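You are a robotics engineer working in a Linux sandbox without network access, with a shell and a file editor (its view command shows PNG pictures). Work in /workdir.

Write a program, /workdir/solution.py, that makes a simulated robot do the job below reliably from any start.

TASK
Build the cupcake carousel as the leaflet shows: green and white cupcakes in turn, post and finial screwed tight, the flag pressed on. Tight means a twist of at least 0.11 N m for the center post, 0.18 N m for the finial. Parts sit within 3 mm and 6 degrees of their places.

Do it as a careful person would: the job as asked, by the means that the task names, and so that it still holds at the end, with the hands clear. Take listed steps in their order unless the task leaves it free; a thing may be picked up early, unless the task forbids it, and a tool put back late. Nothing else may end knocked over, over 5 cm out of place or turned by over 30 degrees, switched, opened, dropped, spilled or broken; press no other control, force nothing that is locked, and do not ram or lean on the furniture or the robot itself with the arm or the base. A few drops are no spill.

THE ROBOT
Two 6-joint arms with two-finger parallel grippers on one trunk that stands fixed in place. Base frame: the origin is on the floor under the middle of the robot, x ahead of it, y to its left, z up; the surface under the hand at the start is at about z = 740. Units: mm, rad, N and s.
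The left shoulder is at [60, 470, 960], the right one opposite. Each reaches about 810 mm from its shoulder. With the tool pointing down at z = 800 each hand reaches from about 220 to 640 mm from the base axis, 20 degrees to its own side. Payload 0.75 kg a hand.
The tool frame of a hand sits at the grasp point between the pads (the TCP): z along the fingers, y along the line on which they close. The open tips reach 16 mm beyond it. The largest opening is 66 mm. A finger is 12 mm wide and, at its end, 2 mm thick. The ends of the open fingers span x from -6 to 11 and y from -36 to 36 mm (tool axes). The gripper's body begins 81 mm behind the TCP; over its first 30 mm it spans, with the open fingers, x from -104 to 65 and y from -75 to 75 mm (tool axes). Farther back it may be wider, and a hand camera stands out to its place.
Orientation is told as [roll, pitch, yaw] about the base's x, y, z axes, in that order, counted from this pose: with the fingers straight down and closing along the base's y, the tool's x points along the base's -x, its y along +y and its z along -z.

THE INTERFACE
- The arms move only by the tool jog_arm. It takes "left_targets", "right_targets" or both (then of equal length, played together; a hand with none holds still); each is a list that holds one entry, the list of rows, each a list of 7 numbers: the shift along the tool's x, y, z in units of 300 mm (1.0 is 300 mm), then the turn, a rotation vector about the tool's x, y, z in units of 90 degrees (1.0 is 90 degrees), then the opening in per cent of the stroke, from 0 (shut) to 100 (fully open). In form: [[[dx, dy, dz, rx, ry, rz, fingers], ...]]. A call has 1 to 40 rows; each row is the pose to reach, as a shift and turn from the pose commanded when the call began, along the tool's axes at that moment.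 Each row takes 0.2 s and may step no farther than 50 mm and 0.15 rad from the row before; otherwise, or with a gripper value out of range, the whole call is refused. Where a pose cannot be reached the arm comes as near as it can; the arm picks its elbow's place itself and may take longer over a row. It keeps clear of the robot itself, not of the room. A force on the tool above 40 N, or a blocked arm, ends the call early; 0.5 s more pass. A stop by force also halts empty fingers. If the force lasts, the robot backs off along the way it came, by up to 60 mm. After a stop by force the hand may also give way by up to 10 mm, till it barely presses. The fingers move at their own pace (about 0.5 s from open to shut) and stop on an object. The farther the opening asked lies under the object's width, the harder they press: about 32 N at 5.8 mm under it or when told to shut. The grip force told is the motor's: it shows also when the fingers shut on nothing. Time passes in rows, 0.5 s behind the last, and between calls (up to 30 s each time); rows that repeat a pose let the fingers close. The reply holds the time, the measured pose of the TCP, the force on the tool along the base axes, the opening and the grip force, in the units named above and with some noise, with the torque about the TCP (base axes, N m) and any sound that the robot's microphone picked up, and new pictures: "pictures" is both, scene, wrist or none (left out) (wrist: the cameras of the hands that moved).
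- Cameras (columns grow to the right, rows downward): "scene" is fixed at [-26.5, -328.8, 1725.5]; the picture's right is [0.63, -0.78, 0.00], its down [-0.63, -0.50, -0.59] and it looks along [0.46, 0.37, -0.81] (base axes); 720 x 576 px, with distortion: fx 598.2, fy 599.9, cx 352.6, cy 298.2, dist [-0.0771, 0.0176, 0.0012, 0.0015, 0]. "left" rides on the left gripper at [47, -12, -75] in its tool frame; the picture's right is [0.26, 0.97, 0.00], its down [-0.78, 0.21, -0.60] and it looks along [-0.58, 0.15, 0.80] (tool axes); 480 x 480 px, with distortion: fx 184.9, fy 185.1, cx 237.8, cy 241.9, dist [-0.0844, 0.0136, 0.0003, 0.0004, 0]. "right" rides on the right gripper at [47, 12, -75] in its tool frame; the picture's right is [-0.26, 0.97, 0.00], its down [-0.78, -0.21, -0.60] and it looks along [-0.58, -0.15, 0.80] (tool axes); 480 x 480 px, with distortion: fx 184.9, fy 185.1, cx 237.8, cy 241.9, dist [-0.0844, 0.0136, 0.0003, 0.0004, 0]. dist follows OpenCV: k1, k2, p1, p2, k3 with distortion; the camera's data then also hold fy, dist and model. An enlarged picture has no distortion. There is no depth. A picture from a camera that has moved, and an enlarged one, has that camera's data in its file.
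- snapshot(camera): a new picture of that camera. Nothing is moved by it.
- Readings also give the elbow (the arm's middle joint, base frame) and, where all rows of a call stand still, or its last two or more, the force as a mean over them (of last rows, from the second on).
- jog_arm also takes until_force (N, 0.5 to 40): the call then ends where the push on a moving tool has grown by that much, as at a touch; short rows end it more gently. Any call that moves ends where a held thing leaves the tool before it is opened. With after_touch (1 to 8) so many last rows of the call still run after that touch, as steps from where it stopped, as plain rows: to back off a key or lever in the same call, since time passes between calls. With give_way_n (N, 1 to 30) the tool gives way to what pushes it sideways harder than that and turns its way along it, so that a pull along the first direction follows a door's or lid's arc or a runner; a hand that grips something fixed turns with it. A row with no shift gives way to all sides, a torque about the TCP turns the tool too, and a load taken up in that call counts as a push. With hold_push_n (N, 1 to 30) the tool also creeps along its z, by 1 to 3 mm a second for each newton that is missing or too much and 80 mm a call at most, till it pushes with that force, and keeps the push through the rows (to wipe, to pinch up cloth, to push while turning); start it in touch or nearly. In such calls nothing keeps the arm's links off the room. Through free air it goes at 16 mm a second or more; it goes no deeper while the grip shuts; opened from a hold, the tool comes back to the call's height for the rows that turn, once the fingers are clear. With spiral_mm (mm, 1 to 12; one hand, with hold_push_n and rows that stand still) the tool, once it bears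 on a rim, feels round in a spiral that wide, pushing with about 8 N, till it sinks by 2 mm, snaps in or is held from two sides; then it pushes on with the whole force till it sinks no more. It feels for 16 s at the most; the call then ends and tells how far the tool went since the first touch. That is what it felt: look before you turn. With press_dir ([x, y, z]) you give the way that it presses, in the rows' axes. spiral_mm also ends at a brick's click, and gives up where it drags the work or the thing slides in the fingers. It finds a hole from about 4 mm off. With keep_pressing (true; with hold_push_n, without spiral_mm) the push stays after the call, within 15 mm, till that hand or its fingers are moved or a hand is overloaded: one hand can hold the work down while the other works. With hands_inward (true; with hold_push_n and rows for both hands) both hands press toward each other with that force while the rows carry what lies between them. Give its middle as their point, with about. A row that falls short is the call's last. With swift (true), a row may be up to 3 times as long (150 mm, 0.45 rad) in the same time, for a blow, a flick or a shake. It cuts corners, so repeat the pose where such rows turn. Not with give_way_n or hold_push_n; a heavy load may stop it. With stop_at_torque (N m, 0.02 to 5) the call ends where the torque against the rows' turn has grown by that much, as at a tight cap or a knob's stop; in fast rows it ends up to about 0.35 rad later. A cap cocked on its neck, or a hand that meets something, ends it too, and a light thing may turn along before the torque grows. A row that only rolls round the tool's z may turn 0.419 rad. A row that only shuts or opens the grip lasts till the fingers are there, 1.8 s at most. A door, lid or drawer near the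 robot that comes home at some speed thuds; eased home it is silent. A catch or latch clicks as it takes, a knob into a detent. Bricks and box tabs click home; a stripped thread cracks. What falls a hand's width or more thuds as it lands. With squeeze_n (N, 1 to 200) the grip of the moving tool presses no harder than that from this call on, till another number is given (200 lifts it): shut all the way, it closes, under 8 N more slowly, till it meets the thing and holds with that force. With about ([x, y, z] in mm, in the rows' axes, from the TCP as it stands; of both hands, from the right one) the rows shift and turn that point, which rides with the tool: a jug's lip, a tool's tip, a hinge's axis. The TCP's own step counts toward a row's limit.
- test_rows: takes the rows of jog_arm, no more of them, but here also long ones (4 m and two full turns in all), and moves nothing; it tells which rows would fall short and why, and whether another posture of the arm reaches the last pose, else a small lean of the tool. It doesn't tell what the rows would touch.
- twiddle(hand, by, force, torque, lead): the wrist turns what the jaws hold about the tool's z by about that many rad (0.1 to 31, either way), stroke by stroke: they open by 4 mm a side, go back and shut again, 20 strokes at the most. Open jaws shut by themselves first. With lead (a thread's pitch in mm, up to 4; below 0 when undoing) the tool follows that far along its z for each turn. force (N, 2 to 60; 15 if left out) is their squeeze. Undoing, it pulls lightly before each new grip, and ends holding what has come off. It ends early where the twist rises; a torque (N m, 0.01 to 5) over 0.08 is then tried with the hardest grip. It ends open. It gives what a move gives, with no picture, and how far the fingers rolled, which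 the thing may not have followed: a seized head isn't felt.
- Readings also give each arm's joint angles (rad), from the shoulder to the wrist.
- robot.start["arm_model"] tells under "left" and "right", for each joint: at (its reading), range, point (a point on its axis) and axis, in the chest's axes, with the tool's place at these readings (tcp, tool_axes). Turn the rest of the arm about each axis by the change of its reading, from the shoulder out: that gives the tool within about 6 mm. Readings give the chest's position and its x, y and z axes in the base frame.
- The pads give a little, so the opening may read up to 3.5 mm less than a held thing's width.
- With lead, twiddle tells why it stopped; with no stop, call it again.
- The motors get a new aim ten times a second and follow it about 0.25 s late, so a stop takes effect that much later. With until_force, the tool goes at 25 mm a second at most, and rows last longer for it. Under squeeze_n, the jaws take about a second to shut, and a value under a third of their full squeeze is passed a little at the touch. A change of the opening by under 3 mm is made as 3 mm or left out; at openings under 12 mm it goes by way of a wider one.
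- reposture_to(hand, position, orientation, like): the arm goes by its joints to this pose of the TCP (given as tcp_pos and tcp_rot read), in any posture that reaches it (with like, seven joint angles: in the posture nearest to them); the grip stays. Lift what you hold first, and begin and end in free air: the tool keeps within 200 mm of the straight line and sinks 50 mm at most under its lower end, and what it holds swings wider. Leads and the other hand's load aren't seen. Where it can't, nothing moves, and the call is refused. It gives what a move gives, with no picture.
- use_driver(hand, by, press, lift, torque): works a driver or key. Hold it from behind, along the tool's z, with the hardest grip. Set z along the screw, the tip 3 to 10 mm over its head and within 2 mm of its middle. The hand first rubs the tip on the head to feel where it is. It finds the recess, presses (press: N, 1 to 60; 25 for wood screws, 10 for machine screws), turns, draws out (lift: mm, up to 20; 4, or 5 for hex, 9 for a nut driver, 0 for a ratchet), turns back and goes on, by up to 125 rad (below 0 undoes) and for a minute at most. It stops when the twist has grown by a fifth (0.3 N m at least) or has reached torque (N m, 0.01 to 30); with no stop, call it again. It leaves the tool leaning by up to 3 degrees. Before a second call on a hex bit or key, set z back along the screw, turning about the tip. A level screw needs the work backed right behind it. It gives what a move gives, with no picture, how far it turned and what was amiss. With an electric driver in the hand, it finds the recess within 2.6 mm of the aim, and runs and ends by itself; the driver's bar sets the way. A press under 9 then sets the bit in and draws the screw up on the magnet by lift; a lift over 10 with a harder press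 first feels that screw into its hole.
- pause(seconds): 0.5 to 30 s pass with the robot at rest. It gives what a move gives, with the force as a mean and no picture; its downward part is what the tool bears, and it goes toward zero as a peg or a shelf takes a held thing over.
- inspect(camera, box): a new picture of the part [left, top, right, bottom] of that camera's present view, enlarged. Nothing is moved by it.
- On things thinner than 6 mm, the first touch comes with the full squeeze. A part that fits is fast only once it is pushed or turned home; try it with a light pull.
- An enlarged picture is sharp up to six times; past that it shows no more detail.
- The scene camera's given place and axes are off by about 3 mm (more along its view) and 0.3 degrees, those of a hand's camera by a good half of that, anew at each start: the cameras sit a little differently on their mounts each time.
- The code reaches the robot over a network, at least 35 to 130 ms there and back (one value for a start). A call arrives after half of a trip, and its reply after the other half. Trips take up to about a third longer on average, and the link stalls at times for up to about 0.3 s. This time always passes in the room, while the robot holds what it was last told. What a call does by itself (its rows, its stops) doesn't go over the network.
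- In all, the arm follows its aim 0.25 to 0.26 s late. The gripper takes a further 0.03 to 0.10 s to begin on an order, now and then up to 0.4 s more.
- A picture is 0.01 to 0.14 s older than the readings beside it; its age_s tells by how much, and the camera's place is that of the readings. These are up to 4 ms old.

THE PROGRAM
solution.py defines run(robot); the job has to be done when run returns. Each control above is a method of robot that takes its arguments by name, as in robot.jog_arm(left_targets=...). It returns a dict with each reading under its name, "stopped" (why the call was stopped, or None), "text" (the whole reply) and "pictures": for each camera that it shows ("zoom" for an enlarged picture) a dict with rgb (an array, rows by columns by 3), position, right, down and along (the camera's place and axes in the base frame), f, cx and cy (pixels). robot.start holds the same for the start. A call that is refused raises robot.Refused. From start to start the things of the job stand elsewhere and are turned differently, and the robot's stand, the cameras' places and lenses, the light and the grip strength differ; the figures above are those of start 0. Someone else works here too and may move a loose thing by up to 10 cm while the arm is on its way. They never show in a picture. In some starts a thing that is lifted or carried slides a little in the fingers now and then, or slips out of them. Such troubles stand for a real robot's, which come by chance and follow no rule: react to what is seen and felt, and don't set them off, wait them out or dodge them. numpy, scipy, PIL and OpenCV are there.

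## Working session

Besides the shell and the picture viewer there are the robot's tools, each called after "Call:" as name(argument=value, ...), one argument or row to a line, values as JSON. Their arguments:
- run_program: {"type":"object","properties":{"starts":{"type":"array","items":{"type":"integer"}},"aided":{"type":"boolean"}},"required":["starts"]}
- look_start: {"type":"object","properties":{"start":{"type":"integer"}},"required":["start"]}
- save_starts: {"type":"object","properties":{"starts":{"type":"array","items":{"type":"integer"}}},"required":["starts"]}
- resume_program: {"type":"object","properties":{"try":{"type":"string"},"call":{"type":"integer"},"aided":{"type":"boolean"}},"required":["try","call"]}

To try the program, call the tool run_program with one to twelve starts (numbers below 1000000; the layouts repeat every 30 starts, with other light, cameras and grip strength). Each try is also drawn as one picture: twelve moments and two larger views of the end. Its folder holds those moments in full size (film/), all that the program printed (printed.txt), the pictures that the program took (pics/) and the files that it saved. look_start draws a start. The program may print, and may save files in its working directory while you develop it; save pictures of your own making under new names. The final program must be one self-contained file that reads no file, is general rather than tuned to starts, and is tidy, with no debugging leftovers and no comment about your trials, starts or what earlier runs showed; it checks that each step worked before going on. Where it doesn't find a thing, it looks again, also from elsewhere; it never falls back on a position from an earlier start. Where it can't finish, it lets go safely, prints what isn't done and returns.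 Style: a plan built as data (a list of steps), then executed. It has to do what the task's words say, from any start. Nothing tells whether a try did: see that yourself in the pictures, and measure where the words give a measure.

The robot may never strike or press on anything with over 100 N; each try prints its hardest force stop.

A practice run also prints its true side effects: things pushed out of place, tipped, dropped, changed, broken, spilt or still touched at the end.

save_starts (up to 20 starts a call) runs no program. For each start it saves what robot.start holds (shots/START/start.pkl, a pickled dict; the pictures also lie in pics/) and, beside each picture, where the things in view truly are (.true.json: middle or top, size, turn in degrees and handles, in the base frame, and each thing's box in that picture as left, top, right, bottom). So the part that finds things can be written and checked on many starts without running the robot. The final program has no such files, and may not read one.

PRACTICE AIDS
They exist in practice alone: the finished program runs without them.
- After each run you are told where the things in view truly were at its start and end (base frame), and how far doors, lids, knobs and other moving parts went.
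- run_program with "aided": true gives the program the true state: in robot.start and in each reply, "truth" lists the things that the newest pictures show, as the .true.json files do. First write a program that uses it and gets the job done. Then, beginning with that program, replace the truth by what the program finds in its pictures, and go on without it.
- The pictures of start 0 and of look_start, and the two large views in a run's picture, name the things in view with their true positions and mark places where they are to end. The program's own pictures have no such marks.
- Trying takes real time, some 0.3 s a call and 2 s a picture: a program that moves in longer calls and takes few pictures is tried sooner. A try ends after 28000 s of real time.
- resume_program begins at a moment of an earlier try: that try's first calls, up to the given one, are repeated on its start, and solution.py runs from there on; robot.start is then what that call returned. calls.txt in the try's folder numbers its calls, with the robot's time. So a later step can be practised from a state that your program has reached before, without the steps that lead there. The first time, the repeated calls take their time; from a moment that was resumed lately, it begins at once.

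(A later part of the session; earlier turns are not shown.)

Call:
run_program(
  starts=[40,45,47,60,61,65,69,71,74,78,63,67],
  aided=true,
)

```text
start 40: the program ran to its end; ended at 1326 s after 893 calls; force stops 0; side effects: none; picture: runs/015_start40/film.png
truly, at the start (base frame, mm): mirror drum middle [362.0, -303.0, 800.0], turned 95.0 degrees; mini cupcake middle [714.0, 347.0, 766.0], turned 82.0 degrees; mini cupcake middle [430.0, 306.0, 766.0], turned 18.0 degrees; mini cupcake middle [456.0, 527.0, 766.0], turned -52.0 degrees; mini cupcake middle [415.0, 604.0, 766.0], turned 146.0 degrees; mini cupcake middle [735.0, 426.0, 766.0], turned -127.0 degrees; mini cupcake middle [508.0, 370.0, 766.0], turned -17.0 degrees; twisted pole middle [613.0, 514.0, 810.0], turned -94.0 degrees; twisted pole middle [611.0, 474.0, 810.0], turned -94.0 degrees; twisted pole middle [608.0, 434.0, 810.0], turned -94.0 degrees; twisted pole middle [605.0, 394.0, 810.0], turned -94.0 degrees; twisted pole middle [603.0, 354.0, 810.0], turned -94.0 degrees; twisted pole middle [600.0, 314.0, 810.0], turned -94.0 degrees; striped canopy middle [558.0, -216.0, 774.0], turned 82.0 degrees; center post middle [331.0, -72.0, 842.0], turned -75.0 degrees; finial middle [310.0, 53.0, 754.0], turned -111.0 degrees
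truly, at the end (base frame, mm): mirror drum middle [494.0, 151.0, 820.0], turned -17.0 degrees; mini cupcake middle [529.0, 94.0, 786.0], turned -65.0 degrees; mini cupcake middle [461.0, 93.0, 786.0], turned -127.0 degrees; mini cupcake middle [429.0, 150.0, 786.0], turned -40.0 degrees; twisted pole middle [581.0, 102.0, 828.0], turned -124.0 degrees; twisted pole middle [581.0, 202.0, 828.0], turned -101.0 degrees; twisted pole middle [408.0, 101.0, 828.0], turned -101.0 degrees; twisted pole middle [408.0, 201.0, 828.0], turned -85.0 degrees; twisted pole middle [495.0, 52.0, 828.0], turned -124.0 degrees; striped canopy middle [495.0, 152.0, 900.0], turned 30.0 degrees; center post middle [495.0, 151.0, 852.0], turned -74.0 degrees; finial middle [495.0, 151.0, 953.0], turned -152.0 degrees; pennant flag middle [479.0, 148.0, 991.0], turned -169.0 degrees; pole block middle [605.0, 414.0, 750.0], turned -93.0 degrees
steps done 17 t 1325.5

start 45: the program ran to its end; ended at 1465 s after 1017 calls; force stops 0; side effects: none; picture: runs/015_start45/film.png
truly, at the start (base frame, mm): mirror drum middle [372.0, -499.0, 800.0], turned 55.0 degrees; mini cupcake middle [369.0, 236.0, 766.0], turned -55.0 degrees; mini cupcake middle [634.0, -79.0, 766.0], turned -163.0 degrees; mini cupcake middle [707.0, 282.0, 766.0], turned -19.0 degrees; mini cupcake middle [454.0, 385.0, 766.0], turned -165.0 degrees; mini cupcake middle [303.0, 158.0, 766.0], turned -68.0 degrees; mini cupcake middle [670.0, 427.0, 766.0], turned -14.0 degrees; twisted pole middle [567.0, 377.0, 810.0], turned -90.0 degrees; twisted pole middle [567.0, 337.0, 810.0], turned -90.0 degrees; twisted pole middle [568.0, 297.0, 810.0], turned -90.0 degrees; twisted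 pole middle [568.0, 257.0, 810.0], turned -90.0 degrees; twisted pole middle [568.0, 217.0, 810.0], turned -90.0 degrees; twisted pole middle [568.0, 177.0, 810.0], turned -90.0 degrees; striped canopy middle [516.0, -317.0, 774.0], turned 180.0 degrees; center post middle [278.0, -242.0, 842.0], turned -80.0 degrees; finial middle [276.0, -489.0, 754.0], turned -122.0 degrees
truly, at the end (base frame, mm): mirror drum middle [445.0, 1.0, 820.0], turned 1.0 degrees; mini cupcake middle [412.0, -56.0, 786.0], turned 103.0 degrees; mini cupcake middle [379.0, 2.0, 786.0], turned -164.0 degrees; mini cupcake middle [413.0, 59.0, 786.0], turned -75.0 degrees; mini cupcake middle [480.0, -57.0, 786.0], turned 6.0 degrees; mini cupcake middle [479.0, 58.0, 786.0], turned -53.0 degrees; twisted pole middle [532.0, -50.0, 828.0], turned -134.0 degrees; twisted pole middle [533.0, 50.0, 828.0], turned -105.0 degrees; twisted pole middle [445.0, -99.0, 828.0], turned 0.0 degrees; twisted pole middle [446.0, 101.0, 828.0], turned -96.0 degrees; twisted pole middle [359.0, -49.0, 828.0], turned -116.0 degrees; twisted pole middle [360.0, 51.0, 828.0], turned -90.0 degrees; striped canopy middle [446.0, 1.0, 900.0], turned 30.0 degrees; center post middle [446.0, 1.0, 852.0], turned -88.0 degrees; finial middle [446.0, 1.0, 953.0], turned 179.0 degrees; pennant flag middle [431.0, -4.0, 991.0], turned -163.0 degrees
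steps done 17 t 1464.9

start 47: the program ran to its end; ended at 1390 s after 883 calls; force stops 0; side effects: none; picture: runs/015_start47/film.png
truly, at the start (base frame, mm): mirror drum middle [291.0, -339.0, 800.0], turned 179.0 degrees; mini cupcake middle [331.0, 353.0, 766.0], turned -169.0 degrees; mini cupcake middle [365.0, 574.0, 766.0], turned 17.0 degrees; mini cupcake middle [610.0, 185.0, 766.0], turned -11.0 degrees; mini cupcake middle [373.0, 436.0, 766.0], turned -95.0 degrees; mini cupcake middle [391.0, 286.0, 766.0], turned 107.0 degrees; mini cupcake middle [689.0, 370.0, 766.0], turned -97.0 degrees; twisted pole middle [573.0, 459.0, 810.0], turned -88.0 degrees; twisted pole middle [575.0, 419.0, 810.0], turned -88.0 degrees; twisted pole middle [576.0, 379.0, 810.0], turned -88.0 degrees; twisted pole middle [578.0, 339.0, 810.0], turned -88.0 degrees; twisted pole middle [580.0, 299.0, 810.0], turned -88.0 degrees; twisted pole middle [581.0, 259.0, 810.0], turned -88.0 degrees; striped canopy middle [520.0, -225.0, 774.0], turned -1.0 degrees; center post middle [317.0, -85.0, 842.0], turned -96.0 degrees; finial middle [379.0, -383.0, 754.0], turned -174.0 degrees
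truly, at the end (base frame, mm): mini cupcake middle [411.0, 42.0, 786.0], turned 80.0 degrees; mini cupcake middle [478.0, 43.0, 786.0], turned 60.0 degrees; mini cupcake middle [378.0, 100.0, 786.0], turned -77.0 degrees; twisted pole middle [445.0, 0.0, 828.0], turned -141.0 degrees; twisted pole middle [358.0, 150.0, 828.0], turned -96.0 degrees; twisted pole middle [445.0, 200.0, 828.0], turned -87.0 degrees; twisted pole middle [358.0, 50.0, 828.0], turned -96.0 degrees; twisted pole middle [531.0, 150.0, 828.0], turned -89.0 degrees; twisted pole middle [531.0, 50.0, 828.0], turned -96.0 degrees; striped canopy middle [444.0, 101.0, 900.0], turned -30.0 degrees; center post middle [445.0, 100.0, 852.0], turned -97.0 degrees; finial middle [445.0, 100.0, 953.0], turned -165.0 degrees; pennant flag middle [444.0, 116.0, 991.0], turned 93.0 degrees; pole block middle [577.0, 360.0, 750.0], turned -87.0 degrees
steps done 17 t 1389.5

start 60: the program ran to its end; ended at 1273 s after 851 calls; force stops 0; side effects: none; picture: runs/015_start60/film.png
truly, at the start (base frame, mm): mirror drum middle [402.0, -385.0, 800.0], turned -19.0 degrees; mini cupcake middle [293.0, 491.0, 766.0], turned -105.0 degrees; mini cupcake middle [458.0, 324.0, 766.0], turned -32.0 degrees; mini cupcake middle [473.0, 415.0, 766.0], turned -27.0 degrees; mini cupcake middle [321.0, 328.0, 766.0], turned -22.0 degrees; mini cupcake middle [397.0, 608.0, 766.0], turned 66.0 degrees; mini cupcake middle [640.0, 635.0, 766.0], turned 119.0 degrees; twisted pole middle [572.0, 512.0, 810.0], turned -84.0 degrees; twisted pole middle [577.0, 472.0, 810.0], turned -84.0 degrees; twisted pole middle [581.0, 432.0, 810.0], turned -84.0 degrees; twisted pole middle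 [585.0, 392.0, 810.0], turned -84.0 degrees; twisted pole middle [590.0, 353.0, 810.0], turned -84.0 degrees; twisted pole middle [594.0, 313.0, 810.0], turned -84.0 degrees; striped canopy middle [571.0, -174.0, 774.0], turned 178.0 degrees; center post middle [284.0, -45.0, 842.0], turned -75.0 degrees; finial middle [291.0, 9.0, 754.0], turned 171.0 degrees
truly, at the end (base frame, mm): mirror drum middle [445.0, 150.0, 820.0], turned -86.0 degrees; mini cupcake middle [413.0, 208.0, 786.0], turned -69.0 degrees; mini cupcake middle [479.0, 92.0, 786.0], turned -113.0 degrees; mini cupcake middle [378.0, 151.0, 786.0], turned -161.0 degrees; mini cupcake middle [412.0, 93.0, 786.0], turned 54.0 degrees; twisted pole middle [359.0, 100.0, 828.0], turned -99.0 degrees; twisted pole middle [359.0, 200.0, 828.0], turned -84.0 degrees; twisted pole middle [445.0, 250.0, 828.0], turned -77.0 degrees; twisted pole middle [445.0, 50.0, 828.0], turned -92.0 degrees; twisted pole middle [532.0, 200.0, 828.0], turned -92.0 degrees; twisted pole middle [532.0, 100.0, 828.0], turned -100.0 degrees; striped canopy middle [445.0, 150.0, 900.0], turned 150.0 degrees; finial middle [445.0, 150.0, 953.0], turned 176.0 degrees; pennant flag middle [434.0, 161.0, 991.0], turned 136.0 degrees; pole block middle [584.0, 413.0, 750.0], turned -84.0 degrees
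steps done 17 t 1273.2

start 61: the program ran to its end; ended at 1606 s after 1111 calls; force stops 0; side effects: none; picture: runs/015_start61/film.png
truly, at the start (base frame, mm): mirror drum middle [393.0, -438.0, 800.0], turned -5.0 degrees; mini cupcake middle [689.0, 206.0, 766.0], turned -174.0 degrees; mini cupcake middle [476.0, 348.0, 766.0], turned -16.0 degrees; mini cupcake middle [369.0, 277.0, 766.0], turned 134.0 degrees; mini cupcake middle [388.0, 172.0, 766.0], turned -165.0 degrees; mini cupcake middle [340.0, 387.0, 766.0], turned -75.0 degrees; mini cupcake middle [482.0, 229.0, 766.0], turned -93.0 degrees; twisted pole middle [590.0, 370.0, 810.0], turned -85.0 degrees; twisted pole middle [593.0, 330.0, 810.0], turned -85.0 degrees; twisted pole middle [597.0, 290.0, 810.0], turned -85.0 degrees; twisted pole middle [600.0, 250.0, 810.0], turned -85.0 degrees; twisted pole middle [604.0, 210.0, 810.0], turned -85.0 degrees; twisted pole middle [607.0, 171.0, 810.0], turned -85.0 degrees; striped canopy middle [588.0, -303.0, 774.0], turned 8.0 degrees; center post middle [376.0, -184.0, 842.0], turned -100.0 degrees; finial middle [308.0, -74.0, 754.0], turned -178.0 degrees
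truly, at the end (base frame, mm): mirror drum middle [496.0, 3.0, 820.0], turned -87.0 degrees; mini cupcake middle [461.0, 60.0, 786.0], turned -139.0 degrees; mini cupcake middle [429.0, 1.0, 786.0], turned -46.0 degrees; mini cupcake middle [563.0, 4.0, 786.0], turned 14.0 degrees; mini cupcake middle [530.0, -54.0, 786.0], turned -173.0 degrees; mini cupcake middle [464.0, -56.0, 786.0], turned 134.0 degrees; twisted pole middle [583.0, -45.0, 828.0], turned -120.0 degrees; twisted pole middle [581.0, 54.0, 828.0], turned -120.0 degrees; twisted pole middle [408.0, 51.0, 828.0], turned -90.0 degrees; twisted pole middle [497.0, -97.0, 828.0], turned -123.0 degrees; twisted pole middle [494.0, 103.0, 828.0], turned -101.0 degrees; twisted pole middle [410.0, -48.0, 828.0], turned -117.0 degrees; striped canopy middle [496.0, 3.0, 900.0], turned 31.0 degrees; center post middle [496.0, 3.0, 852.0], turned -100.0 degrees; finial middle [496.0, 3.0, 953.0], turned -119.0 degrees; pennant flag middle [487.0, -10.0, 991.0], turned -123.0 degrees
steps done 17 t 1605.6

start 65: the program ran to its end; ended at 1418 s after 921 calls; force stops 0; side effects: none; picture: runs/015_start65/film.png
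truly, at the start (base frame, mm): mirror drum middle [387.0, -341.0, 800.0], turned 24.0 degrees; mini cupcake middle [626.0, 554.0, 766.0], turned 69.0 degrees; mini cupcake middle [464.0, 352.0, 766.0], turned 131.0 degrees; mini cupcake middle [333.0, 241.0, 766.0], turned 67.0 degrees; mini cupcake middle [467.0, 436.0, 766.0], turned -117.0 degrees; mini cupcake middle [689.0, 292.0, 766.0], turned 174.0 degrees; mini cupcake middle [478.0, 501.0, 766.0], turned -177.0 degrees; twisted pole middle [610.0, 475.0, 810.0], turned -90.0 degrees; twisted pole middle [610.0, 435.0, 810.0], turned -90.0 degrees; twisted pole middle [610.0, 395.0, 810.0], turned -90.0 degrees; twisted pole middle [610.0, 355.0, 810.0], turned -90.0 degrees; twisted pole middle [610.0, 315.0, 810.0], turned -90.0 degrees; twisted pole middle [610.0, 275.0, 810.0], turned -90.0 degrees; striped canopy middle [587.0, -316.0, 774.0], turned -115.0 degrees; center post middle [370.0, -99.0, 842.0], turned -92.0 degrees; finial middle [293.0, -50.0, 754.0], turned -174.0 degrees
truly, at the end (base frame, mm): mirror drum middle [494.0, 100.0, 820.0], turned -44.0 degrees; mini cupcake middle [459.0, 43.0, 786.0], turned 106.0 degrees; mini cupcake middle [427.0, 101.0, 786.0], turned 114.0 degrees; mini cupcake middle [560.0, 99.0, 786.0], turned -128.0 degrees; mini cupcake middle [529.0, 157.0, 786.0], turned -178.0 degrees; mini cupcake middle [462.0, 158.0, 786.0], turned -179.0 degrees; mini cupcake middle [526.0, 42.0, 786.0], turned 161.0 degrees; twisted pole middle [579.0, 48.0, 828.0], turned -70.0 degrees; twisted pole middle [581.0, 148.0, 828.0], turned -104.0 degrees; twisted pole middle [406.0, 51.0, 828.0], turned -121.0 degrees; twisted pole middle [408.0, 151.0, 828.0],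 turned -99.0 degrees; twisted pole middle [495.0, 200.0, 828.0], turned -101.0 degrees; twisted pole middle [492.0, 0.0, 828.0], turned -119.0 degrees; striped canopy middle [493.0, 100.0, 900.0], turned -151.0 degrees; center post middle [493.0, 99.0, 852.0], turned -79.0 degrees; finial middle [493.0, 99.0, 953.0], turned -176.0 degrees
steps done 17 t 1417.5

start 69: the program ran to its end; ended at 1397 s after 918 calls; force stops 0; side effects: none; picture: runs/015_start69/film.png
truly, at the start (base frame, mm): mirror drum middle [418.0, -317.0, 800.0], turned -10.0 degrees; mini cupcake middle [504.0, 326.0, 766.0], turned 179.0 degrees; mini cupcake middle [380.0, 462.0, 766.0], turned 161.0 degrees; mini cupcake middle [424.0, 370.0, 766.0], turned -164.0 degrees; mini cupcake middle [583.0, 469.0, 766.0], turned -93.0 degrees; mini cupcake middle [414.0, 558.0, 766.0], turned 58.0 degrees; mini cupcake middle [496.0, 476.0, 766.0], turned -23.0 degrees; twisted pole middle [689.0, 469.0, 810.0], turned -102.0 degrees; twisted pole middle [681.0, 429.0, 810.0], turned -102.0 degrees; twisted pole middle [673.0, 390.0, 810.0], turned -102.0 degrees; twisted pole middle [665.0, 351.0, 810.0], turned -102.0 degrees; twisted pole middle [657.0, 312.0, 810.0], turned -102.0 degrees; twisted pole middle [649.0, 273.0, 810.0], turned -102.0 degrees; striped canopy middle [615.0, -233.0, 774.0], turned 94.0 degrees; center post middle [389.0, -71.0, 842.0], turned -99.0 degrees; finial middle [335.0, 46.0, 754.0], turned -137.0 degrees
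truly, at the end (base frame, mm): mirror drum middle [495.0, 100.0, 820.0], turned 147.0 degrees; mini cupcake middle [460.0, 42.0, 786.0], turned -159.0 degrees; mini cupcake middle [428.0, 100.0, 786.0], turned -44.0 degrees; mini cupcake middle [462.0, 158.0, 786.0], turned -53.0 degrees; mini cupcake middle [528.0, 43.0, 786.0], turned -13.0 degrees; mini cupcake middle [562.0, 99.0, 786.0], turned 90.0 degrees; mini cupcake middle [529.0, 158.0, 786.0], turned -99.0 degrees; twisted pole middle [582.0, 150.0, 828.0], turned -140.0 degrees; twisted pole middle [408.0, 150.0, 828.0], turned -87.0 degrees; twisted pole middle [408.0, 50.0, 828.0], turned -118.0 degrees; twisted pole middle [495.0, 200.0, 828.0], turned -106.0 degrees; twisted pole middle [495.0, 0.0, 828.0], turned -162.0 degrees; twisted pole middle [581.0, 50.0, 828.0], turned -129.0 degrees; striped canopy middle [495.0, 100.0, 900.0], turned 150.0 degrees; center post middle [495.0, 100.0, 852.0], turned -93.0 degrees; finial middle [495.0, 100.0, 953.0], turned 158.0 degrees
steps done 17 t 1396.8

start 71: the program ran to its end; ended at 1249 s after 857 calls; force stops 0; side effects: none; picture: runs/015_start71/film.png
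truly, at the start (base frame, mm): mirror drum middle [337.0, -303.0, 800.0], turned -25.0 degrees; mini cupcake middle [286.0, 324.0, 766.0], turned -18.0 degrees; mini cupcake middle [278.0, 121.0, 766.0], turned -52.0 degrees; mini cupcake middle [620.0, 73.0, 766.0], turned -71.0 degrees; mini cupcake middle [484.0, 273.0, 766.0], turned -24.0 degrees; mini cupcake middle [662.0, 410.0, 766.0], turned -80.0 degrees; mini cupcake middle [360.0, 470.0, 766.0], turned 117.0 degrees; twisted pole middle [573.0, 478.0, 810.0], turned -90.0 degrees; twisted pole middle [572.0, 438.0, 810.0], turned -90.0 degrees; twisted pole middle [572.0, 398.0, 810.0], turned -90.0 degrees; twisted pole middle [572.0, 358.0, 810.0], turned -90.0 degrees; twisted pole middle [572.0, 318.0, 810.0], turned -90.0 degrees; twisted pole middle [571.0, 278.0, 810.0], turned -90.0 degrees; striped canopy middle [581.0, -171.0, 774.0], turned -9.0 degrees; center post middle [348.0, -85.0, 842.0], turned -103.0 degrees; finial middle [408.0, -201.0, 754.0], turned 120.0 degrees
truly, at the end (base frame, mm): mini cupcake middle [511.0, 101.0, 786.0], turned 43.0 degrees; mini cupcake middle [479.0, 43.0, 786.0], turned -90.0 degrees; mini cupcake middle [411.0, 42.0, 786.0], turned -26.0 degrees; mini cupcake middle [479.0, 158.0, 786.0], turned -75.0 degrees; mini cupcake middle [412.0, 158.0, 786.0], turned -104.0 degrees; mini cupcake middle [379.0, 100.0, 786.0], turned -49.0 degrees; twisted pole middle [358.0, 50.0, 828.0], turned -98.0 degrees; twisted pole middle [358.0, 150.0, 828.0], turned -82.0 degrees; twisted pole middle [531.0, 50.0, 828.0], turned -96.0 degrees; twisted pole middle [445.0, 200.0, 828.0], turned -77.0 degrees; twisted pole middle [445.0, 0.0, 828.0], turned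 -120.0 degrees; twisted pole middle [531.0, 150.0, 828.0], turned -91.0 degrees; striped canopy middle [445.0, 101.0, 900.0], turned 90.0 degrees; finial middle [445.0, 100.0, 953.0], turned 30.0 degrees; pennant flag middle [439.0, 85.0, 991.0], turned -110.0 degrees; pole block middle [572.0, 378.0, 750.0], turned -90.0 degrees
steps done 17 t 1249.1

start 74: the program ran to its end; ended at 1447 s after 962 calls; force stops 0; side effects: none; picture: runs/015_start74/film.png
truly, at the start (base frame, mm): mirror drum middle [325.0, -439.0, 800.0], turned 3.0 degrees; mini cupcake middle [400.0, 229.0, 766.0], turned -24.0 degrees; mini cupcake middle [652.0, 71.0, 766.0], turned -78.0 degrees; mini cupcake middle [424.0, 414.0, 766.0], turned 95.0 degrees; mini cupcake middle [322.0, 296.0, 766.0], turned -137.0 degrees; mini cupcake middle [691.0, 304.0, 766.0], turned 90.0 degrees; mini cupcake middle [484.0, 374.0, 766.0], turned -84.0 degrees; twisted pole middle [560.0, 412.0, 810.0], turned -76.0 degrees; twisted pole middle [570.0, 373.0, 810.0], turned -76.0 degrees; twisted pole middle [579.0, 334.0, 810.0], turned -76.0 degrees; twisted pole middle [589.0, 295.0, 810.0], turned -76.0 degrees; twisted pole middle [598.0, 256.0, 810.0], turned -76.0 degrees; twisted pole middle [608.0, 217.0, 810.0], turned -76.0 degrees; striped canopy middle [601.0, -258.0, 774.0], turned -90.0 degrees; center post middle [377.0, -144.0, 842.0], turned -79.0 degrees; finial middle [330.0, -36.0, 754.0], turned -175.0 degrees
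truly, at the end (base frame, mm): mirror drum middle [494.0, 54.0, 820.0], turned -80.0 degrees; mini cupcake middle [562.0, 54.0, 786.0], turned 53.0 degrees; mini cupcake middle [429.0, 52.0, 786.0], turned -34.0 degrees; mini cupcake middle [462.0, -5.0, 786.0], turned -129.0 degrees; mini cupcake middle [528.0, 112.0, 786.0], turned -36.0 degrees; mini cupcake middle [461.0, 110.0, 786.0], turned 67.0 degrees; mini cupcake middle [530.0, -3.0, 786.0], turned -105.0 degrees; twisted pole middle [580.0, 105.0, 828.0], turned -108.0 degrees; twisted pole middle [583.0, 6.0, 828.0], turned -126.0 degrees; twisted pole middle [497.0, -46.0, 828.0], turned -112.0 degrees; twisted pole middle [493.0, 154.0, 828.0], turned -84.0 degrees; twisted pole middle [410.0, 2.0, 828.0], turned -92.0 degrees; twisted pole middle [407.0, 102.0, 828.0], turned -84.0 degrees; striped canopy middle [495.0, 53.0, 900.0], turned -149.0 degrees; finial middle [495.0, 53.0, 953.0], turned -137.0 degrees; pennant flag middle [491.0, 38.0, 991.0], turned -103.0 degrees
steps done 17 t 1447.3

start 78: the program ran to its end; ended at 1572 s after 1102 calls; force stops 0; side effects: none; picture: runs/015_start78/film.png
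truly, at the start (base frame, mm): mirror drum middle [390.0, -514.0, 800.0], turned -170.0 degrees; mini cupcake middle [475.0, 445.0, 766.0], turned 155.0 degrees; mini cupcake middle [558.0, 464.0, 766.0], turned -39.0 degrees; mini cupcake middle [383.0, 1.0, 766.0], turned 176.0 degrees; mini cupcake middle [511.0, 175.0, 766.0], turned -122.0 degrees; mini cupcake middle [401.0, 182.0, 766.0], turned 91.0 degrees; mini cupcake middle [455.0, 307.0, 766.0], turned -161.0 degrees; twisted pole middle [719.0, 297.0, 810.0], turned -110.0 degrees; twisted pole middle [705.0, 259.0, 810.0], turned -110.0 degrees; twisted pole middle [691.0, 222.0, 810.0], turned -110.0 degrees; twisted pole middle [678.0, 184.0, 810.0], turned -110.0 degrees; twisted pole middle [664.0, 147.0, 810.0], turned -110.0 degrees; twisted pole middle [650.0, 109.0, 810.0], turned -110.0 degrees; striped canopy middle [599.0, -340.0, 774.0], turned 168.0 degrees; center post middle [410.0, -245.0, 842.0], turned -91.0 degrees; finial middle [454.0, -521.0, 754.0], turned -72.0 degrees
truly, at the end (base frame, mm): mirror drum middle [547.0, -57.0, 820.0], turned 102.0 degrees; mini cupcake middle [519.0, 4.0, 786.0], turned -55.0 degrees; mini cupcake middle [481.0, -53.0, 786.0], turned 161.0 degrees; mini cupcake middle [576.0, -118.0, 786.0], turned -160.0 degrees; mini cupcake middle [510.0, -112.0, 786.0], turned 55.0 degrees; mini cupcake middle [585.0, -3.0, 786.0], turned 49.0 degrees; twisted pole middle [630.0, -114.0, 828.0], turned -152.0 degrees; twisted pole middle [540.0, -157.0, 828.0], turned -145.0 degrees; twisted pole middle [555.0, 42.0, 828.0], turned -122.0 degrees; twisted pole middle [458.0, -100.0, 828.0], turned -138.0 degrees; twisted pole middle [466.0, -1.0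, 828.0], turned -108.0 degrees; twisted pole middle [638.0, -14.0, 828.0], turned -171.0 degrees; striped canopy middle [547.0, -57.0, 900.0], turned -154.0 degrees; finial middle [548.0, -57.0, 953.0], turned -158.0 degrees; pennant flag middle [538.0, -70.0, 991.0], turned -127.0 degrees; peg block middle [409.0, -315.0, 750.0], turned -91.0 degrees
steps done 17 t 1571.8

start 63: the program ran to its end; ended at 1389 s after 923 calls; force stops 0; side effects: none; picture: runs/015_start63/film.png
truly, at the start (base frame, mm): mirror drum middle [304.0, -380.0, 800.0], turned 41.0 degrees; mini cupcake middle [275.0, 152.0, 766.0], turned 105.0 degrees; mini cupcake middle [426.0, 456.0, 766.0], turned -60.0 degrees; mini cupcake middle [636.0, 263.0, 766.0], turned -44.0 degrees; mini cupcake middle [316.0, 342.0, 766.0], turned -92.0 degrees; mini cupcake middle [632.0, 373.0, 766.0], turned -161.0 degrees; mini cupcake middle [291.0, 418.0, 766.0], turned -137.0 degrees; twisted pole middle [543.0, 512.0, 810.0], turned -100.0 degrees; twisted pole middle [536.0, 473.0, 810.0], turned -100.0 degrees; twisted pole middle [530.0, 433.0, 810.0], turned -100.0 degrees; twisted pole middle [523.0, 394.0, 810.0], turned -100.0 degrees; twisted pole middle [516.0, 354.0, 810.0], turned -100.0 degrees; twisted pole middle [509.0, 315.0, 810.0], turned -100.0 degrees; striped canopy middle [551.0, -208.0, 774.0], turned 128.0 degrees; center post middle [333.0, -90.0, 842.0], turned -93.0 degrees; finial middle [277.0, -250.0, 753.0], turned 178.0 degrees
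truly, at the end (base frame, mm): mini cupcake middle [411.0, 41.0, 786.0], turned 173.0 degrees; mini cupcake middle [479.0, 42.0, 786.0], turned 76.0 degrees; mini cupcake middle [378.0, 99.0, 786.0], turned 132.0 degrees; twisted pole middle [531.0, 49.0, 828.0], turned -128.0 degrees; twisted pole middle [531.0, 150.0, 828.0], turned -107.0 degrees; twisted pole middle [358.0, 150.0, 828.0], turned -100.0 degrees; twisted pole middle [445.0, 200.0, 828.0], turned -100.0 degrees; twisted pole middle [358.0, 50.0, 828.0], turned -121.0 degrees; twisted pole middle [444.0, 0.0, 828.0], turned -122.0 degrees; striped canopy middle [444.0, 99.0, 900.0], turned -151.0 degrees; center post middle [445.0, 100.0, 852.0], turned -97.0 degrees; finial middle [445.0, 100.0, 953.0], turned 147.0 degrees; pennant flag middle [438.0, 86.0, 991.0], turned -116.0 degrees; pole block middle [525.0, 414.0, 750.0], turned -99.0 degrees
steps done 17 t 1389.0

start 67: the program ran to its end; ended at 1504 s after 945 calls; force stops 0; side effects: none; picture: runs/015_start67/film.png
truly, at the start (base frame, mm): mirror drum middle [362.0, -332.0, 800.0], turned -47.0 degrees; mini cupcake middle [451.0, 474.0, 766.0], turned -71.0 degrees; mini cupcake middle [324.0, 608.0, 766.0], turned 90.0 degrees; mini cupcake middle [335.0, 438.0, 766.0], turned -140.0 degrees; mini cupcake middle [335.0, 83.0, 766.0], turned -60.0 degrees; mini cupcake middle [417.0, 583.0, 766.0], turned -33.0 degrees; mini cupcake middle [718.0, 446.0, 766.0], turned 64.0 degrees; twisted pole middle [548.0, 506.0, 810.0], turned -79.0 degrees; twisted pole middle [556.0, 466.0, 810.0], turned -79.0 degrees; twisted pole middle [564.0, 427.0, 810.0], turned -79.0 degrees; twisted pole middle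 [571.0, 388.0, 810.0], turned -79.0 degrees; twisted pole middle [579.0, 349.0, 810.0], turned -79.0 degrees; twisted pole middle [587.0, 309.0, 810.0], turned -79.0 degrees; striped canopy middle [584.0, -227.0, 774.0], turned 122.0 degrees; center post middle [352.0, -39.0, 842.0], turned -98.0 degrees; finial middle [293.0, -122.0, 754.0], turned -143.0 degrees
truly, at the end (base frame, mm): mirror drum middle [494.0, 150.0, 820.0], turned -49.0 degrees; mini cupcake middle [461.0, 92.0, 786.0], turned -64.0 degrees; mini cupcake middle [529.0, 93.0, 786.0], turned -49.0 degrees; mini cupcake middle [428.0, 150.0, 786.0], turned 95.0 degrees; twisted pole middle [581.0, 100.0, 828.0], turned -1.0 degrees; twisted pole middle [581.0, 200.0, 828.0], turned -85.0 degrees; twisted pole middle [495.0, 51.0, 828.0], turned -108.0 degrees; twisted pole middle [408.0, 100.0, 828.0], turned -93.0 degrees; twisted pole middle [408.0, 200.0, 828.0], turned -41.0 degrees; twisted pole middle [495.0, 250.0, 828.0], turned -78.0 degrees; striped canopy middle [495.0, 150.0, 900.0], turned -150.0 degrees; finial middle [495.0, 150.0, 953.0], turned -95.0 degrees; pennant flag middle [506.0, 139.0, 991.0], turned -45.0 degrees; pole block middle [565.0, 407.0, 750.0], turned -78.0 degrees
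steps done 17 t 1504.0
```

```bash
cd /workdir; for d in runs/015_*; do echo "== $d"; grep PRINT $d/note.txt | cut -c1-150; done; echo; ls tmp/bg | wc -l; for f in tmp/bg/[0-9]*.txt; do s=$(basename $f .txt); echo "$s $(head -1 $f | cut -c1-60) | $(grep -E 'PRINT|Trace|Error' tmp/bg/note$s.txt 2>/dev/null| grep -v 'is built' | cut -c1-90 | head -3 | tr '\n' '|')"; done
```

```text
== runs/015_start40
[893 1326s r1750 c113] PRINT The carousel is built.
== runs/015_start45
[1017 1465s r1918 c123] PRINT The carousel is built.
== runs/015_start47
[391 649s r785 c55] PRINT Trying again: the white cupcake is not where it was.
[883 1390s r1782 c111] PRINT The carousel is built.
== runs/015_start60
[369 556s r710 c52] PRINT Trying again: the white cupcake is not where it was.
[851 1273s r1706 c107] PRINT The carousel is built.
== runs/015_start61
[416 610s r758 c55] PRINT Trying again: no hand can bring a green cupcake to its place.
[511 776s r1002 c93] PRINT Trying again: the pole is not where it was.
[1111 1606s r2163 c155] PRINT The carousel is built.
== runs/015_start63
[621 898s r1136 c95] PRINT Trying again: the finial is not where it was.
[923 1389s r1798 c124] PRINT The carousel is built.
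== runs/015_start65
[374 591s r734 c57] PRINT Trying again: no hand can bring a green cupcake to its place.
[921 1418s r1840 c128] PRINT The carousel is built.
== runs/015_start67
[367 608s r715 c58] PRINT Trying again: the green cupcake is not where it was.
[633 1004s r1232 c110] PRINT Trying again: the right arm was stopped: stopped in row 8 (right hand): the held thing left the tool; the commanded pose 
[633 1004s r1232 c110] PRINT Trying again: the canopy slipped out of the fingers.
[945 1504s r1860 c132] PRINT The carousel is built.
== runs/015_start69
[600 879s r1092 c81] PRINT Trying again: the canopy is not where it was.
[918 1397s r1773 c108] PRINT The carousel is built.
== runs/015_start71
[857 1249s r1700 c106] PRINT The carousel is built.
== runs/015_start74
[962 1447s r1841 c118] PRINT The carousel is built.
== runs/015_start78
[570 853s r1076 c88] PRINT Trying again: the pole does not go into its place.
[1102 1572s r2086 c121] PRINT The carousel is built.

88
101 steps done 17 t 1132.8000000000013 | [300 533s r19 c20] PRINT Trying again: no hand can bring a white cupcake to its place.|
102 steps done 6 t 699.0000000000003 | [366 690s r21 c21] PRINT Trying again: no hand can bring a green cupcake to its place.|[366 690s r23 c23] PRINT Trying again: no hand can bring a green cupcake to its place.|[366 690s r25 c26] PRINT Trying again: no hand can bring a green cupcake to its place.|
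103 steps done 17 t 1293.3999999999996 | 
104 steps done 17 t 1157.800000000002 | 
105 steps done 17 t 1258.2000000000016 | 
106 steps done 17 t 1128.8000000000018 | 
107 steps done 17 t 1341.2000000000007 | 
108 steps done 17 t 1191.0000000000023 | 
109 steps done 17 t 1239.8000000000022 | 
110 steps done 17 t 1391.4000000000005 | [338 586s r16 c16] PRINT Trying again: no hand can bring a white cupcake to its place.|
111 steps done 17 t 1368.8 | [482 918s r61 c45] PRINT Trying again: no hand can bring a finial to its place.|
112 steps done 17 t 1147.200000000002 | 
113 steps done 17 t 1230.8000000000004 | 
114 steps done 6 t 542.9999999999999 | [291 531s r25 c20] PRINT Trying again: no hand can bring a green cupcake to its place.|[291 531s r29 c22] PRINT Trying again: no hand can bring a green cupcake to its place.|[291 531s r33 c25] PRINT Trying again: no hand can bring a green cupcake to its place.|
115 steps done 17 t 1162.6000000000024 | 
116 steps done 17 t 1383.2000000000005 | 
117 steps done 17 t 1338.1999999999978 | 
118 steps done 17 t 1155.200000000002 | 
119 steps done 17 t 1130.0000000000023 | [300 532s r49 c25] PRINT Trying again: no hand can bring a white cupcake to its place.|
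120 steps done 17 t 1373.4000000000005 | 
121 steps done 17 t 1166.600000000002 | [299 532s r30 c22] PRINT Trying again: no hand can bring a white cupcake to its place.|[307 549s r33 c24] PRINT Trying again: no hand can bring a white cupcake to its place.|[307 549s r35 c26] PRINT Trying again: no hand can bring a white cupcake to its place.|
122 steps done 17 t 1335.0000000000023 | 
123 steps done 17 t 1336.3999999999983 | 
124 steps done 17 t 1151.000000000002 | 
125 steps done 17 t 1254.2000000000019 | [333 619s r16 c16] PRINT Trying again: no hand can bring a white cupcake to its place.|
126 steps done 17 t 1173.0000000000018 | [427 816s r42 c42] PRINT Trying again: no hand can bring a finial to its place.|
127 steps done 17 t 1370.0000000000011 | 
128 steps done 17 t 1159.2000000000019 | 
129 steps done 17 t 1228.0000000000014 | 
130 steps done 17 t 1395.3999999999994 | 
131 steps done 17 t 1441.0000000000005 | 
132 steps done 17 t 1153.200000000002 | 
133 steps done 17 t 1213.6000000000038 | 
134 steps done 17 t 1218.200000000002 | 
135 steps done 17 t 1165.000000000002 | 
136 steps done 17 t 1382.000000000001 | 
137 steps done 17 t 1326.400000000001 | 
138 steps done 17 t 1185.800000000002 | [209 324s r6 c7] PRINT Trying again: no hand can bring a green cupcake to its place.|
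139 steps done 17 t 1118.400000000002 | [280 508s r19 c20] PRINT Trying again: no hand can bring a white cupcake to its place.|
140 steps done 17 t 1375.8000000000025 | 
141 steps done 17 t 1194.200000000002 | [301 550s r19 c19] PRINT Trying again: no hand can bring a white cupcake to its place.|
142 steps done 17 t 1367.4000000000037 | 
143 steps done 17 t 1319.3999999999992 | 
144  | 
```

```bash
cd /workdir; grep -n "canopy" runs/015_start67/note.txt | cut -c1-260 | tail -40; echo; grep -E "take_stock|PRINT|draw_rack|choose" tmp/bg/note102.txt | cut -c1-250 | tail -20; grep -E "PRINT|draw_rack" tmp/bg/note114.txt | cut -c1-200 | tail -20;  grep -E "PRINT|draw_rack" tmp/bg/note121.txt | cut -c1-200 | tail -20; sed -n 1,30p dev/mock.py
```

```text
277:[620 969s r1188 c103] >> attempt canopy14
278:[620 969s r1189 c103] choose [1] seat[502. 149. 866.] [6] -> (right canopy T[-0.9  7.2 64.4] lean-65 seat[502. 149. 866.]) 
279:[622 976s r1194 c103] check_part right canopy -> 0.92 mid[ 593.2 -228.5  768.9] true canopy[-9.  2.  5.] slant0
280:[624 978s r1196 c104] check_part right canopy -> 0.91 mid[ 593.3 -228.6  768.8] true canopy[-9.  2.  5.] slant0
282:[626 982s r1199 c104] shut_on right canopy -> None gap 33.6 force 32.9
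289:[633 1004s r1232 c110] attempt canopy14 RAISES the right arm was stopped: stopped in row 8 (right hand): the held thing left the tool; the commanded pose is now the measured one
291:[633 1004s r1232 c110] >> mend canopy14 [1]
292:[633 1004s r1232 c110] mend canopy14 [1] RAISES the canopy slipped out of the fingers
293:[633 1004s r1232 c110] PRINT Trying again: the canopy slipped out of the fingers.
294:[633 1004s r1232 c110] >> mend canopy14 [2]
298:[655 1043s r1272 c117] >> attempt canopy14
299:[655 1043s r1274 c118] choose [1] seat[502. 148. 866.] [6] -> (right canopy T[ 0.9  6.7 65.2] lean58 seat[502. 148. 866.]) 
300:[657 1058s r1282 c118] check_part right canopy -> 0.80 mid[ 571.3 -173.4  768.5] true canopy[-9.  2.  6.] slant0
301:[659 1059s r1284 c118] check_part right canopy -> 0.80 mid[ 570.9 -173.5  768.6] true canopy[-9.  3.  5.] slant0
303:[662 1064s r1288 c118] shut_on right canopy -> None gap 32.9 force 32.7
306:[669 1074s r1303 c119] check_seat right canopy seat[502. 149. 866.] 0.80 -> (0.64 0.71) off[ 0.4  0.9 40.2] tilt[-0.7 -1.4] grip[ 3.5 -0.7  2. ][-0.3 -1.3 -0. ] gap32.9 trim[ 0.1  0.6 -0.3  0.   0.  -0.2] base[502.5 148.7] mid[502.5 148.9 934.8] true canop
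308:[673 1078s r1311 c121] check_seat right canopy seat[503. 149. 866.] 0.80 -> (0.62 0.74) off[ 0.  -1.8 42.8] tilt[-0.2  0. ] grip[ 3.7 -0.5  1.5][-0.2 -1.3 -0.1] gap32.9 trim[ 0.1  0.5 -0.4  0.   0.  -0.2] base[502.7 148.9] mid[502.7 147.1 937.4] true canop
317:[684 1090s r1329 c121] check_seat right canopy seat[503. 149. 866.] 0.55 -> (0.62 0.79) off[-0.1 -0.3  0.6] tilt[-0.1 -0. ] grip[ 3.4 -0.7  1.9][-0.1 -1.2  0. ] gap32.9 trim[-0.   0.5 -0.9  0.1  0.1 -0.1] base[502.9 149.3] mid[502.8 148.9 895.3] true canop
318:[689 1096s r1338 c121] check_seat right canopy seat[503. 149. 866.] -> (0.64 0.75) off[-0.  -0.1  0.3] tilt[-0.   0.1] grip[3.4 0.  1.9][-0.  -1.2 -0. ] gap45.8 trim[-0.2  0.7 -0.8  0.   0.1 -0.1] base[502.9 149. ] mid[502.8 149.  895. ] true canopy[-8.  1

[366 690s r32 c32] choose [1] seat[408. 121. 760.] [6] RAISES no hand can bring a green cupcake to its place
[366 690s r32 c32] PRINT Trying again: no hand can bring a green cupcake to its place.
[366 690s r32 c32] >> draw_rack green cupcake
[366 690s r32 c32] draw_rack green cupcake -> False 
[366 690s r34 c35] choose [1] seat[408. 121. 760.] [6] RAISES no hand can bring a green cupcake to its place
[366 690s r34 c35] PRINT Trying again: no hand can bring a green cupcake to its place.
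[366 690s r34 c35] >> draw_rack green cupcake
[366 690s r34 c35] draw_rack green cupcake -> False 
[366 690s r37 c37] choose [1] seat[408. 121. 760.] [6] RAISES no hand can bring a green cupcake to its place
[366 690s r37 c37] PRINT Trying again: no hand can bring a green cupcake to its place.
[366 690s r37 c37] >> draw_rack green cupcake
[366 690s r37 c37] draw_rack green cupcake -> False 
[366 690s r39 c40] choose [1] seat[408. 121. 760.] [6] RAISES no hand can bring a green cupcake to its place
[366 690s r39 c40] PRINT Trying again: no hand can bring a green cupcake to its place.
[366 690s r39 c40] >> draw_rack green cupcake
[366 690s r39 c40] draw_rack green cupcake -> False 
[366 690s r42 c42] choose [1] seat[408. 121. 760.] [6] RAISES no hand can bring a green cupcake to its place
[366 690s r42 c42] PRINT Trying again: no hand can bring a green cupcake to its place.
[366 690s r42 c42] PRINT Giving up: no hand can bring a green cupcake to its place.
[368 699s r42 c42] PRINT Not done: green cupcake, white cupcake, pole, pole, pole, pole, pole, pole, canopy, finial, flag.
[291 531s r35 c27] >> draw_rack green cupcake
[291 531s r35 c27] draw_rack green cupcake -> False 
[291 531s r38 c30] PRINT Trying again: no hand can bring a green cupcake to its place.
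[291 531s r38 c30] >> draw_rack green cupcake
[291 531s r38 c30] draw_rack green cupcake -> False 
[291 531s r41 c33] PRINT Trying again: no hand can bring a green cupcake to its place.
[291 531s r41 c33] >> draw_rack green cupcake
[291 531s r41 c33] draw_rack green cupcake -> False 
[291 531s r44 c36] PRINT Trying again: no hand can bring a green cupcake to its place.
[291 531s r44 c36] >> draw_rack green cupcake
[291 531s r44 c36] draw_rack green cupcake -> False 
[291 531s r48 c38] PRINT Trying again: no hand can bring a green cupcake to its place.
[291 531s r48 c38] >> draw_rack green cupcake
[291 531s r48 c38] draw_rack green cupcake -> False 
[291 531s r53 c41] PRINT Trying again: no hand can bring a green cupcake to its place.
[291 531s r53 c41] >> draw_rack green cupcake
[291 531s r53 c41] draw_rack green cupcake -> False 
[291 531s r56 c44] PRINT Trying again: no hand can bring a green cupcake to its place.
[291 531s r56 c44] PRINT Giving up: no hand can bring a green cupcake to its place.
[293 543s r57 c44] PRINT Not done: green cupcake, white cupcake, pole, pole, pole, pole, pole, pole, canopy, finial, flag.
[299 532s r30 c22] PRINT Trying again: no hand can bring a white cupcake to its place.
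[299 532s r30 c22] >> draw_rack white cupcake
[307 549s r31 c22] draw_rack white cupcake -> True 
[307 549s r33 c24] PRINT Trying again: no hand can bring a white cupcake to its place.
[307 549s r35 c26] PRINT Trying again: no hand can bring a white cupcake to its place.
[307 549s r37 c28] PRINT Trying again: no hand can bring a white cupcake to its place.
[307 549s r39 c30] PRINT Trying again: no hand can bring a white cupcake to its place.
[613 1167s r73 c57] PRINT The carousel is built.
# runs the planner and the motion code on a known layout, with looking switched off
import sys,os,json,glob,pickle,time; sys.path[:0]=[os.environ.get('SOL','/workdir'),'/workdir/dev']
import numpy as np
os.makedirs('/workdir/tmp/w%d'%os.getpid(),exist_ok=True); os.chdir('/workdir/tmp/w%d'%os.getpid())
import solution as S, fake
g=S.__dict__; globals().update({k:v for k,v in g.items() if not k.startswith('__')})
def layout(s):
    decks=pickle.load(open('/workdir/tmp/decks.pkl','rb')); T={}
    for k,p in ((0,(450,153)),(11,(444,100)),(19,(495,0)),(10,(495,160))): decks[k]=frame([*p,756],about(2,30*DEG))
    decks[s][2,3]=760
    for c in('scene','left','right'):
        for t in json.load(open(f'/workdir/shots/{s}/pics/000_{c}.true.json'))['things']: T[t['name'],tuple(t['centre'])]=t
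    K={'center post':POST,'mirror drum':DRUM,'twisted pole':POLE,'striped canopy':CANOPY,'finial':FINIAL,'mini cupcake':GREEN_CUPCAKE}; parts=[]; n=0
    for t in T.values():
        k=K.get(t['name'])
        if k is None: continue
        if k is GREEN_CUPCAKE: n+=1; k=(GREEN_CUPCAKE,WHITE_CUPCAKE)[n%2]
        P=frame([*t['centre'][:2],k.stand],about(2,t['yaw']*DEG))
        if k is FINIAL: P=frame([*t['centre'][:2],t['centre'][2]-754],about(2,t['yaw']*DEG))@resting_poses(k,True)[9]
        parts.append(Part(k,P))
        if k is POST: parts.append(Part(FLAG,P@frame([140,0,0],about(2,np.pi/2))))
    return decks[s],parts
def shaken(seed):
    # a seen layout with everything moved about, keeping the gaps that the real ones have
    r=np.random.default_rng(seed); deck,parts=layout(seed%20); base=Part(BASE,deck)
    groups=[[p for p in parts if p.kind is POLE],[p for p in parts if p.kind in (POST,FLAG)]]+[[p] for p in parts if p.kind not in (POLE,POST,FLAG)]
    for G in groups:
        for _ in range(30):
            far=60 if G[0].kind.soft or G[0].kind is FINIAL else 25; mid=np.mean([p.pose[:3,3] for p in G],0)*[1,1,0]
            M=frame(mid+[*r.uniform(-far,far,2),0])@spun(r.uniform(-1,1)*(8*DEG if len(G)>1 else np.pi))@frame(-mid)
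```

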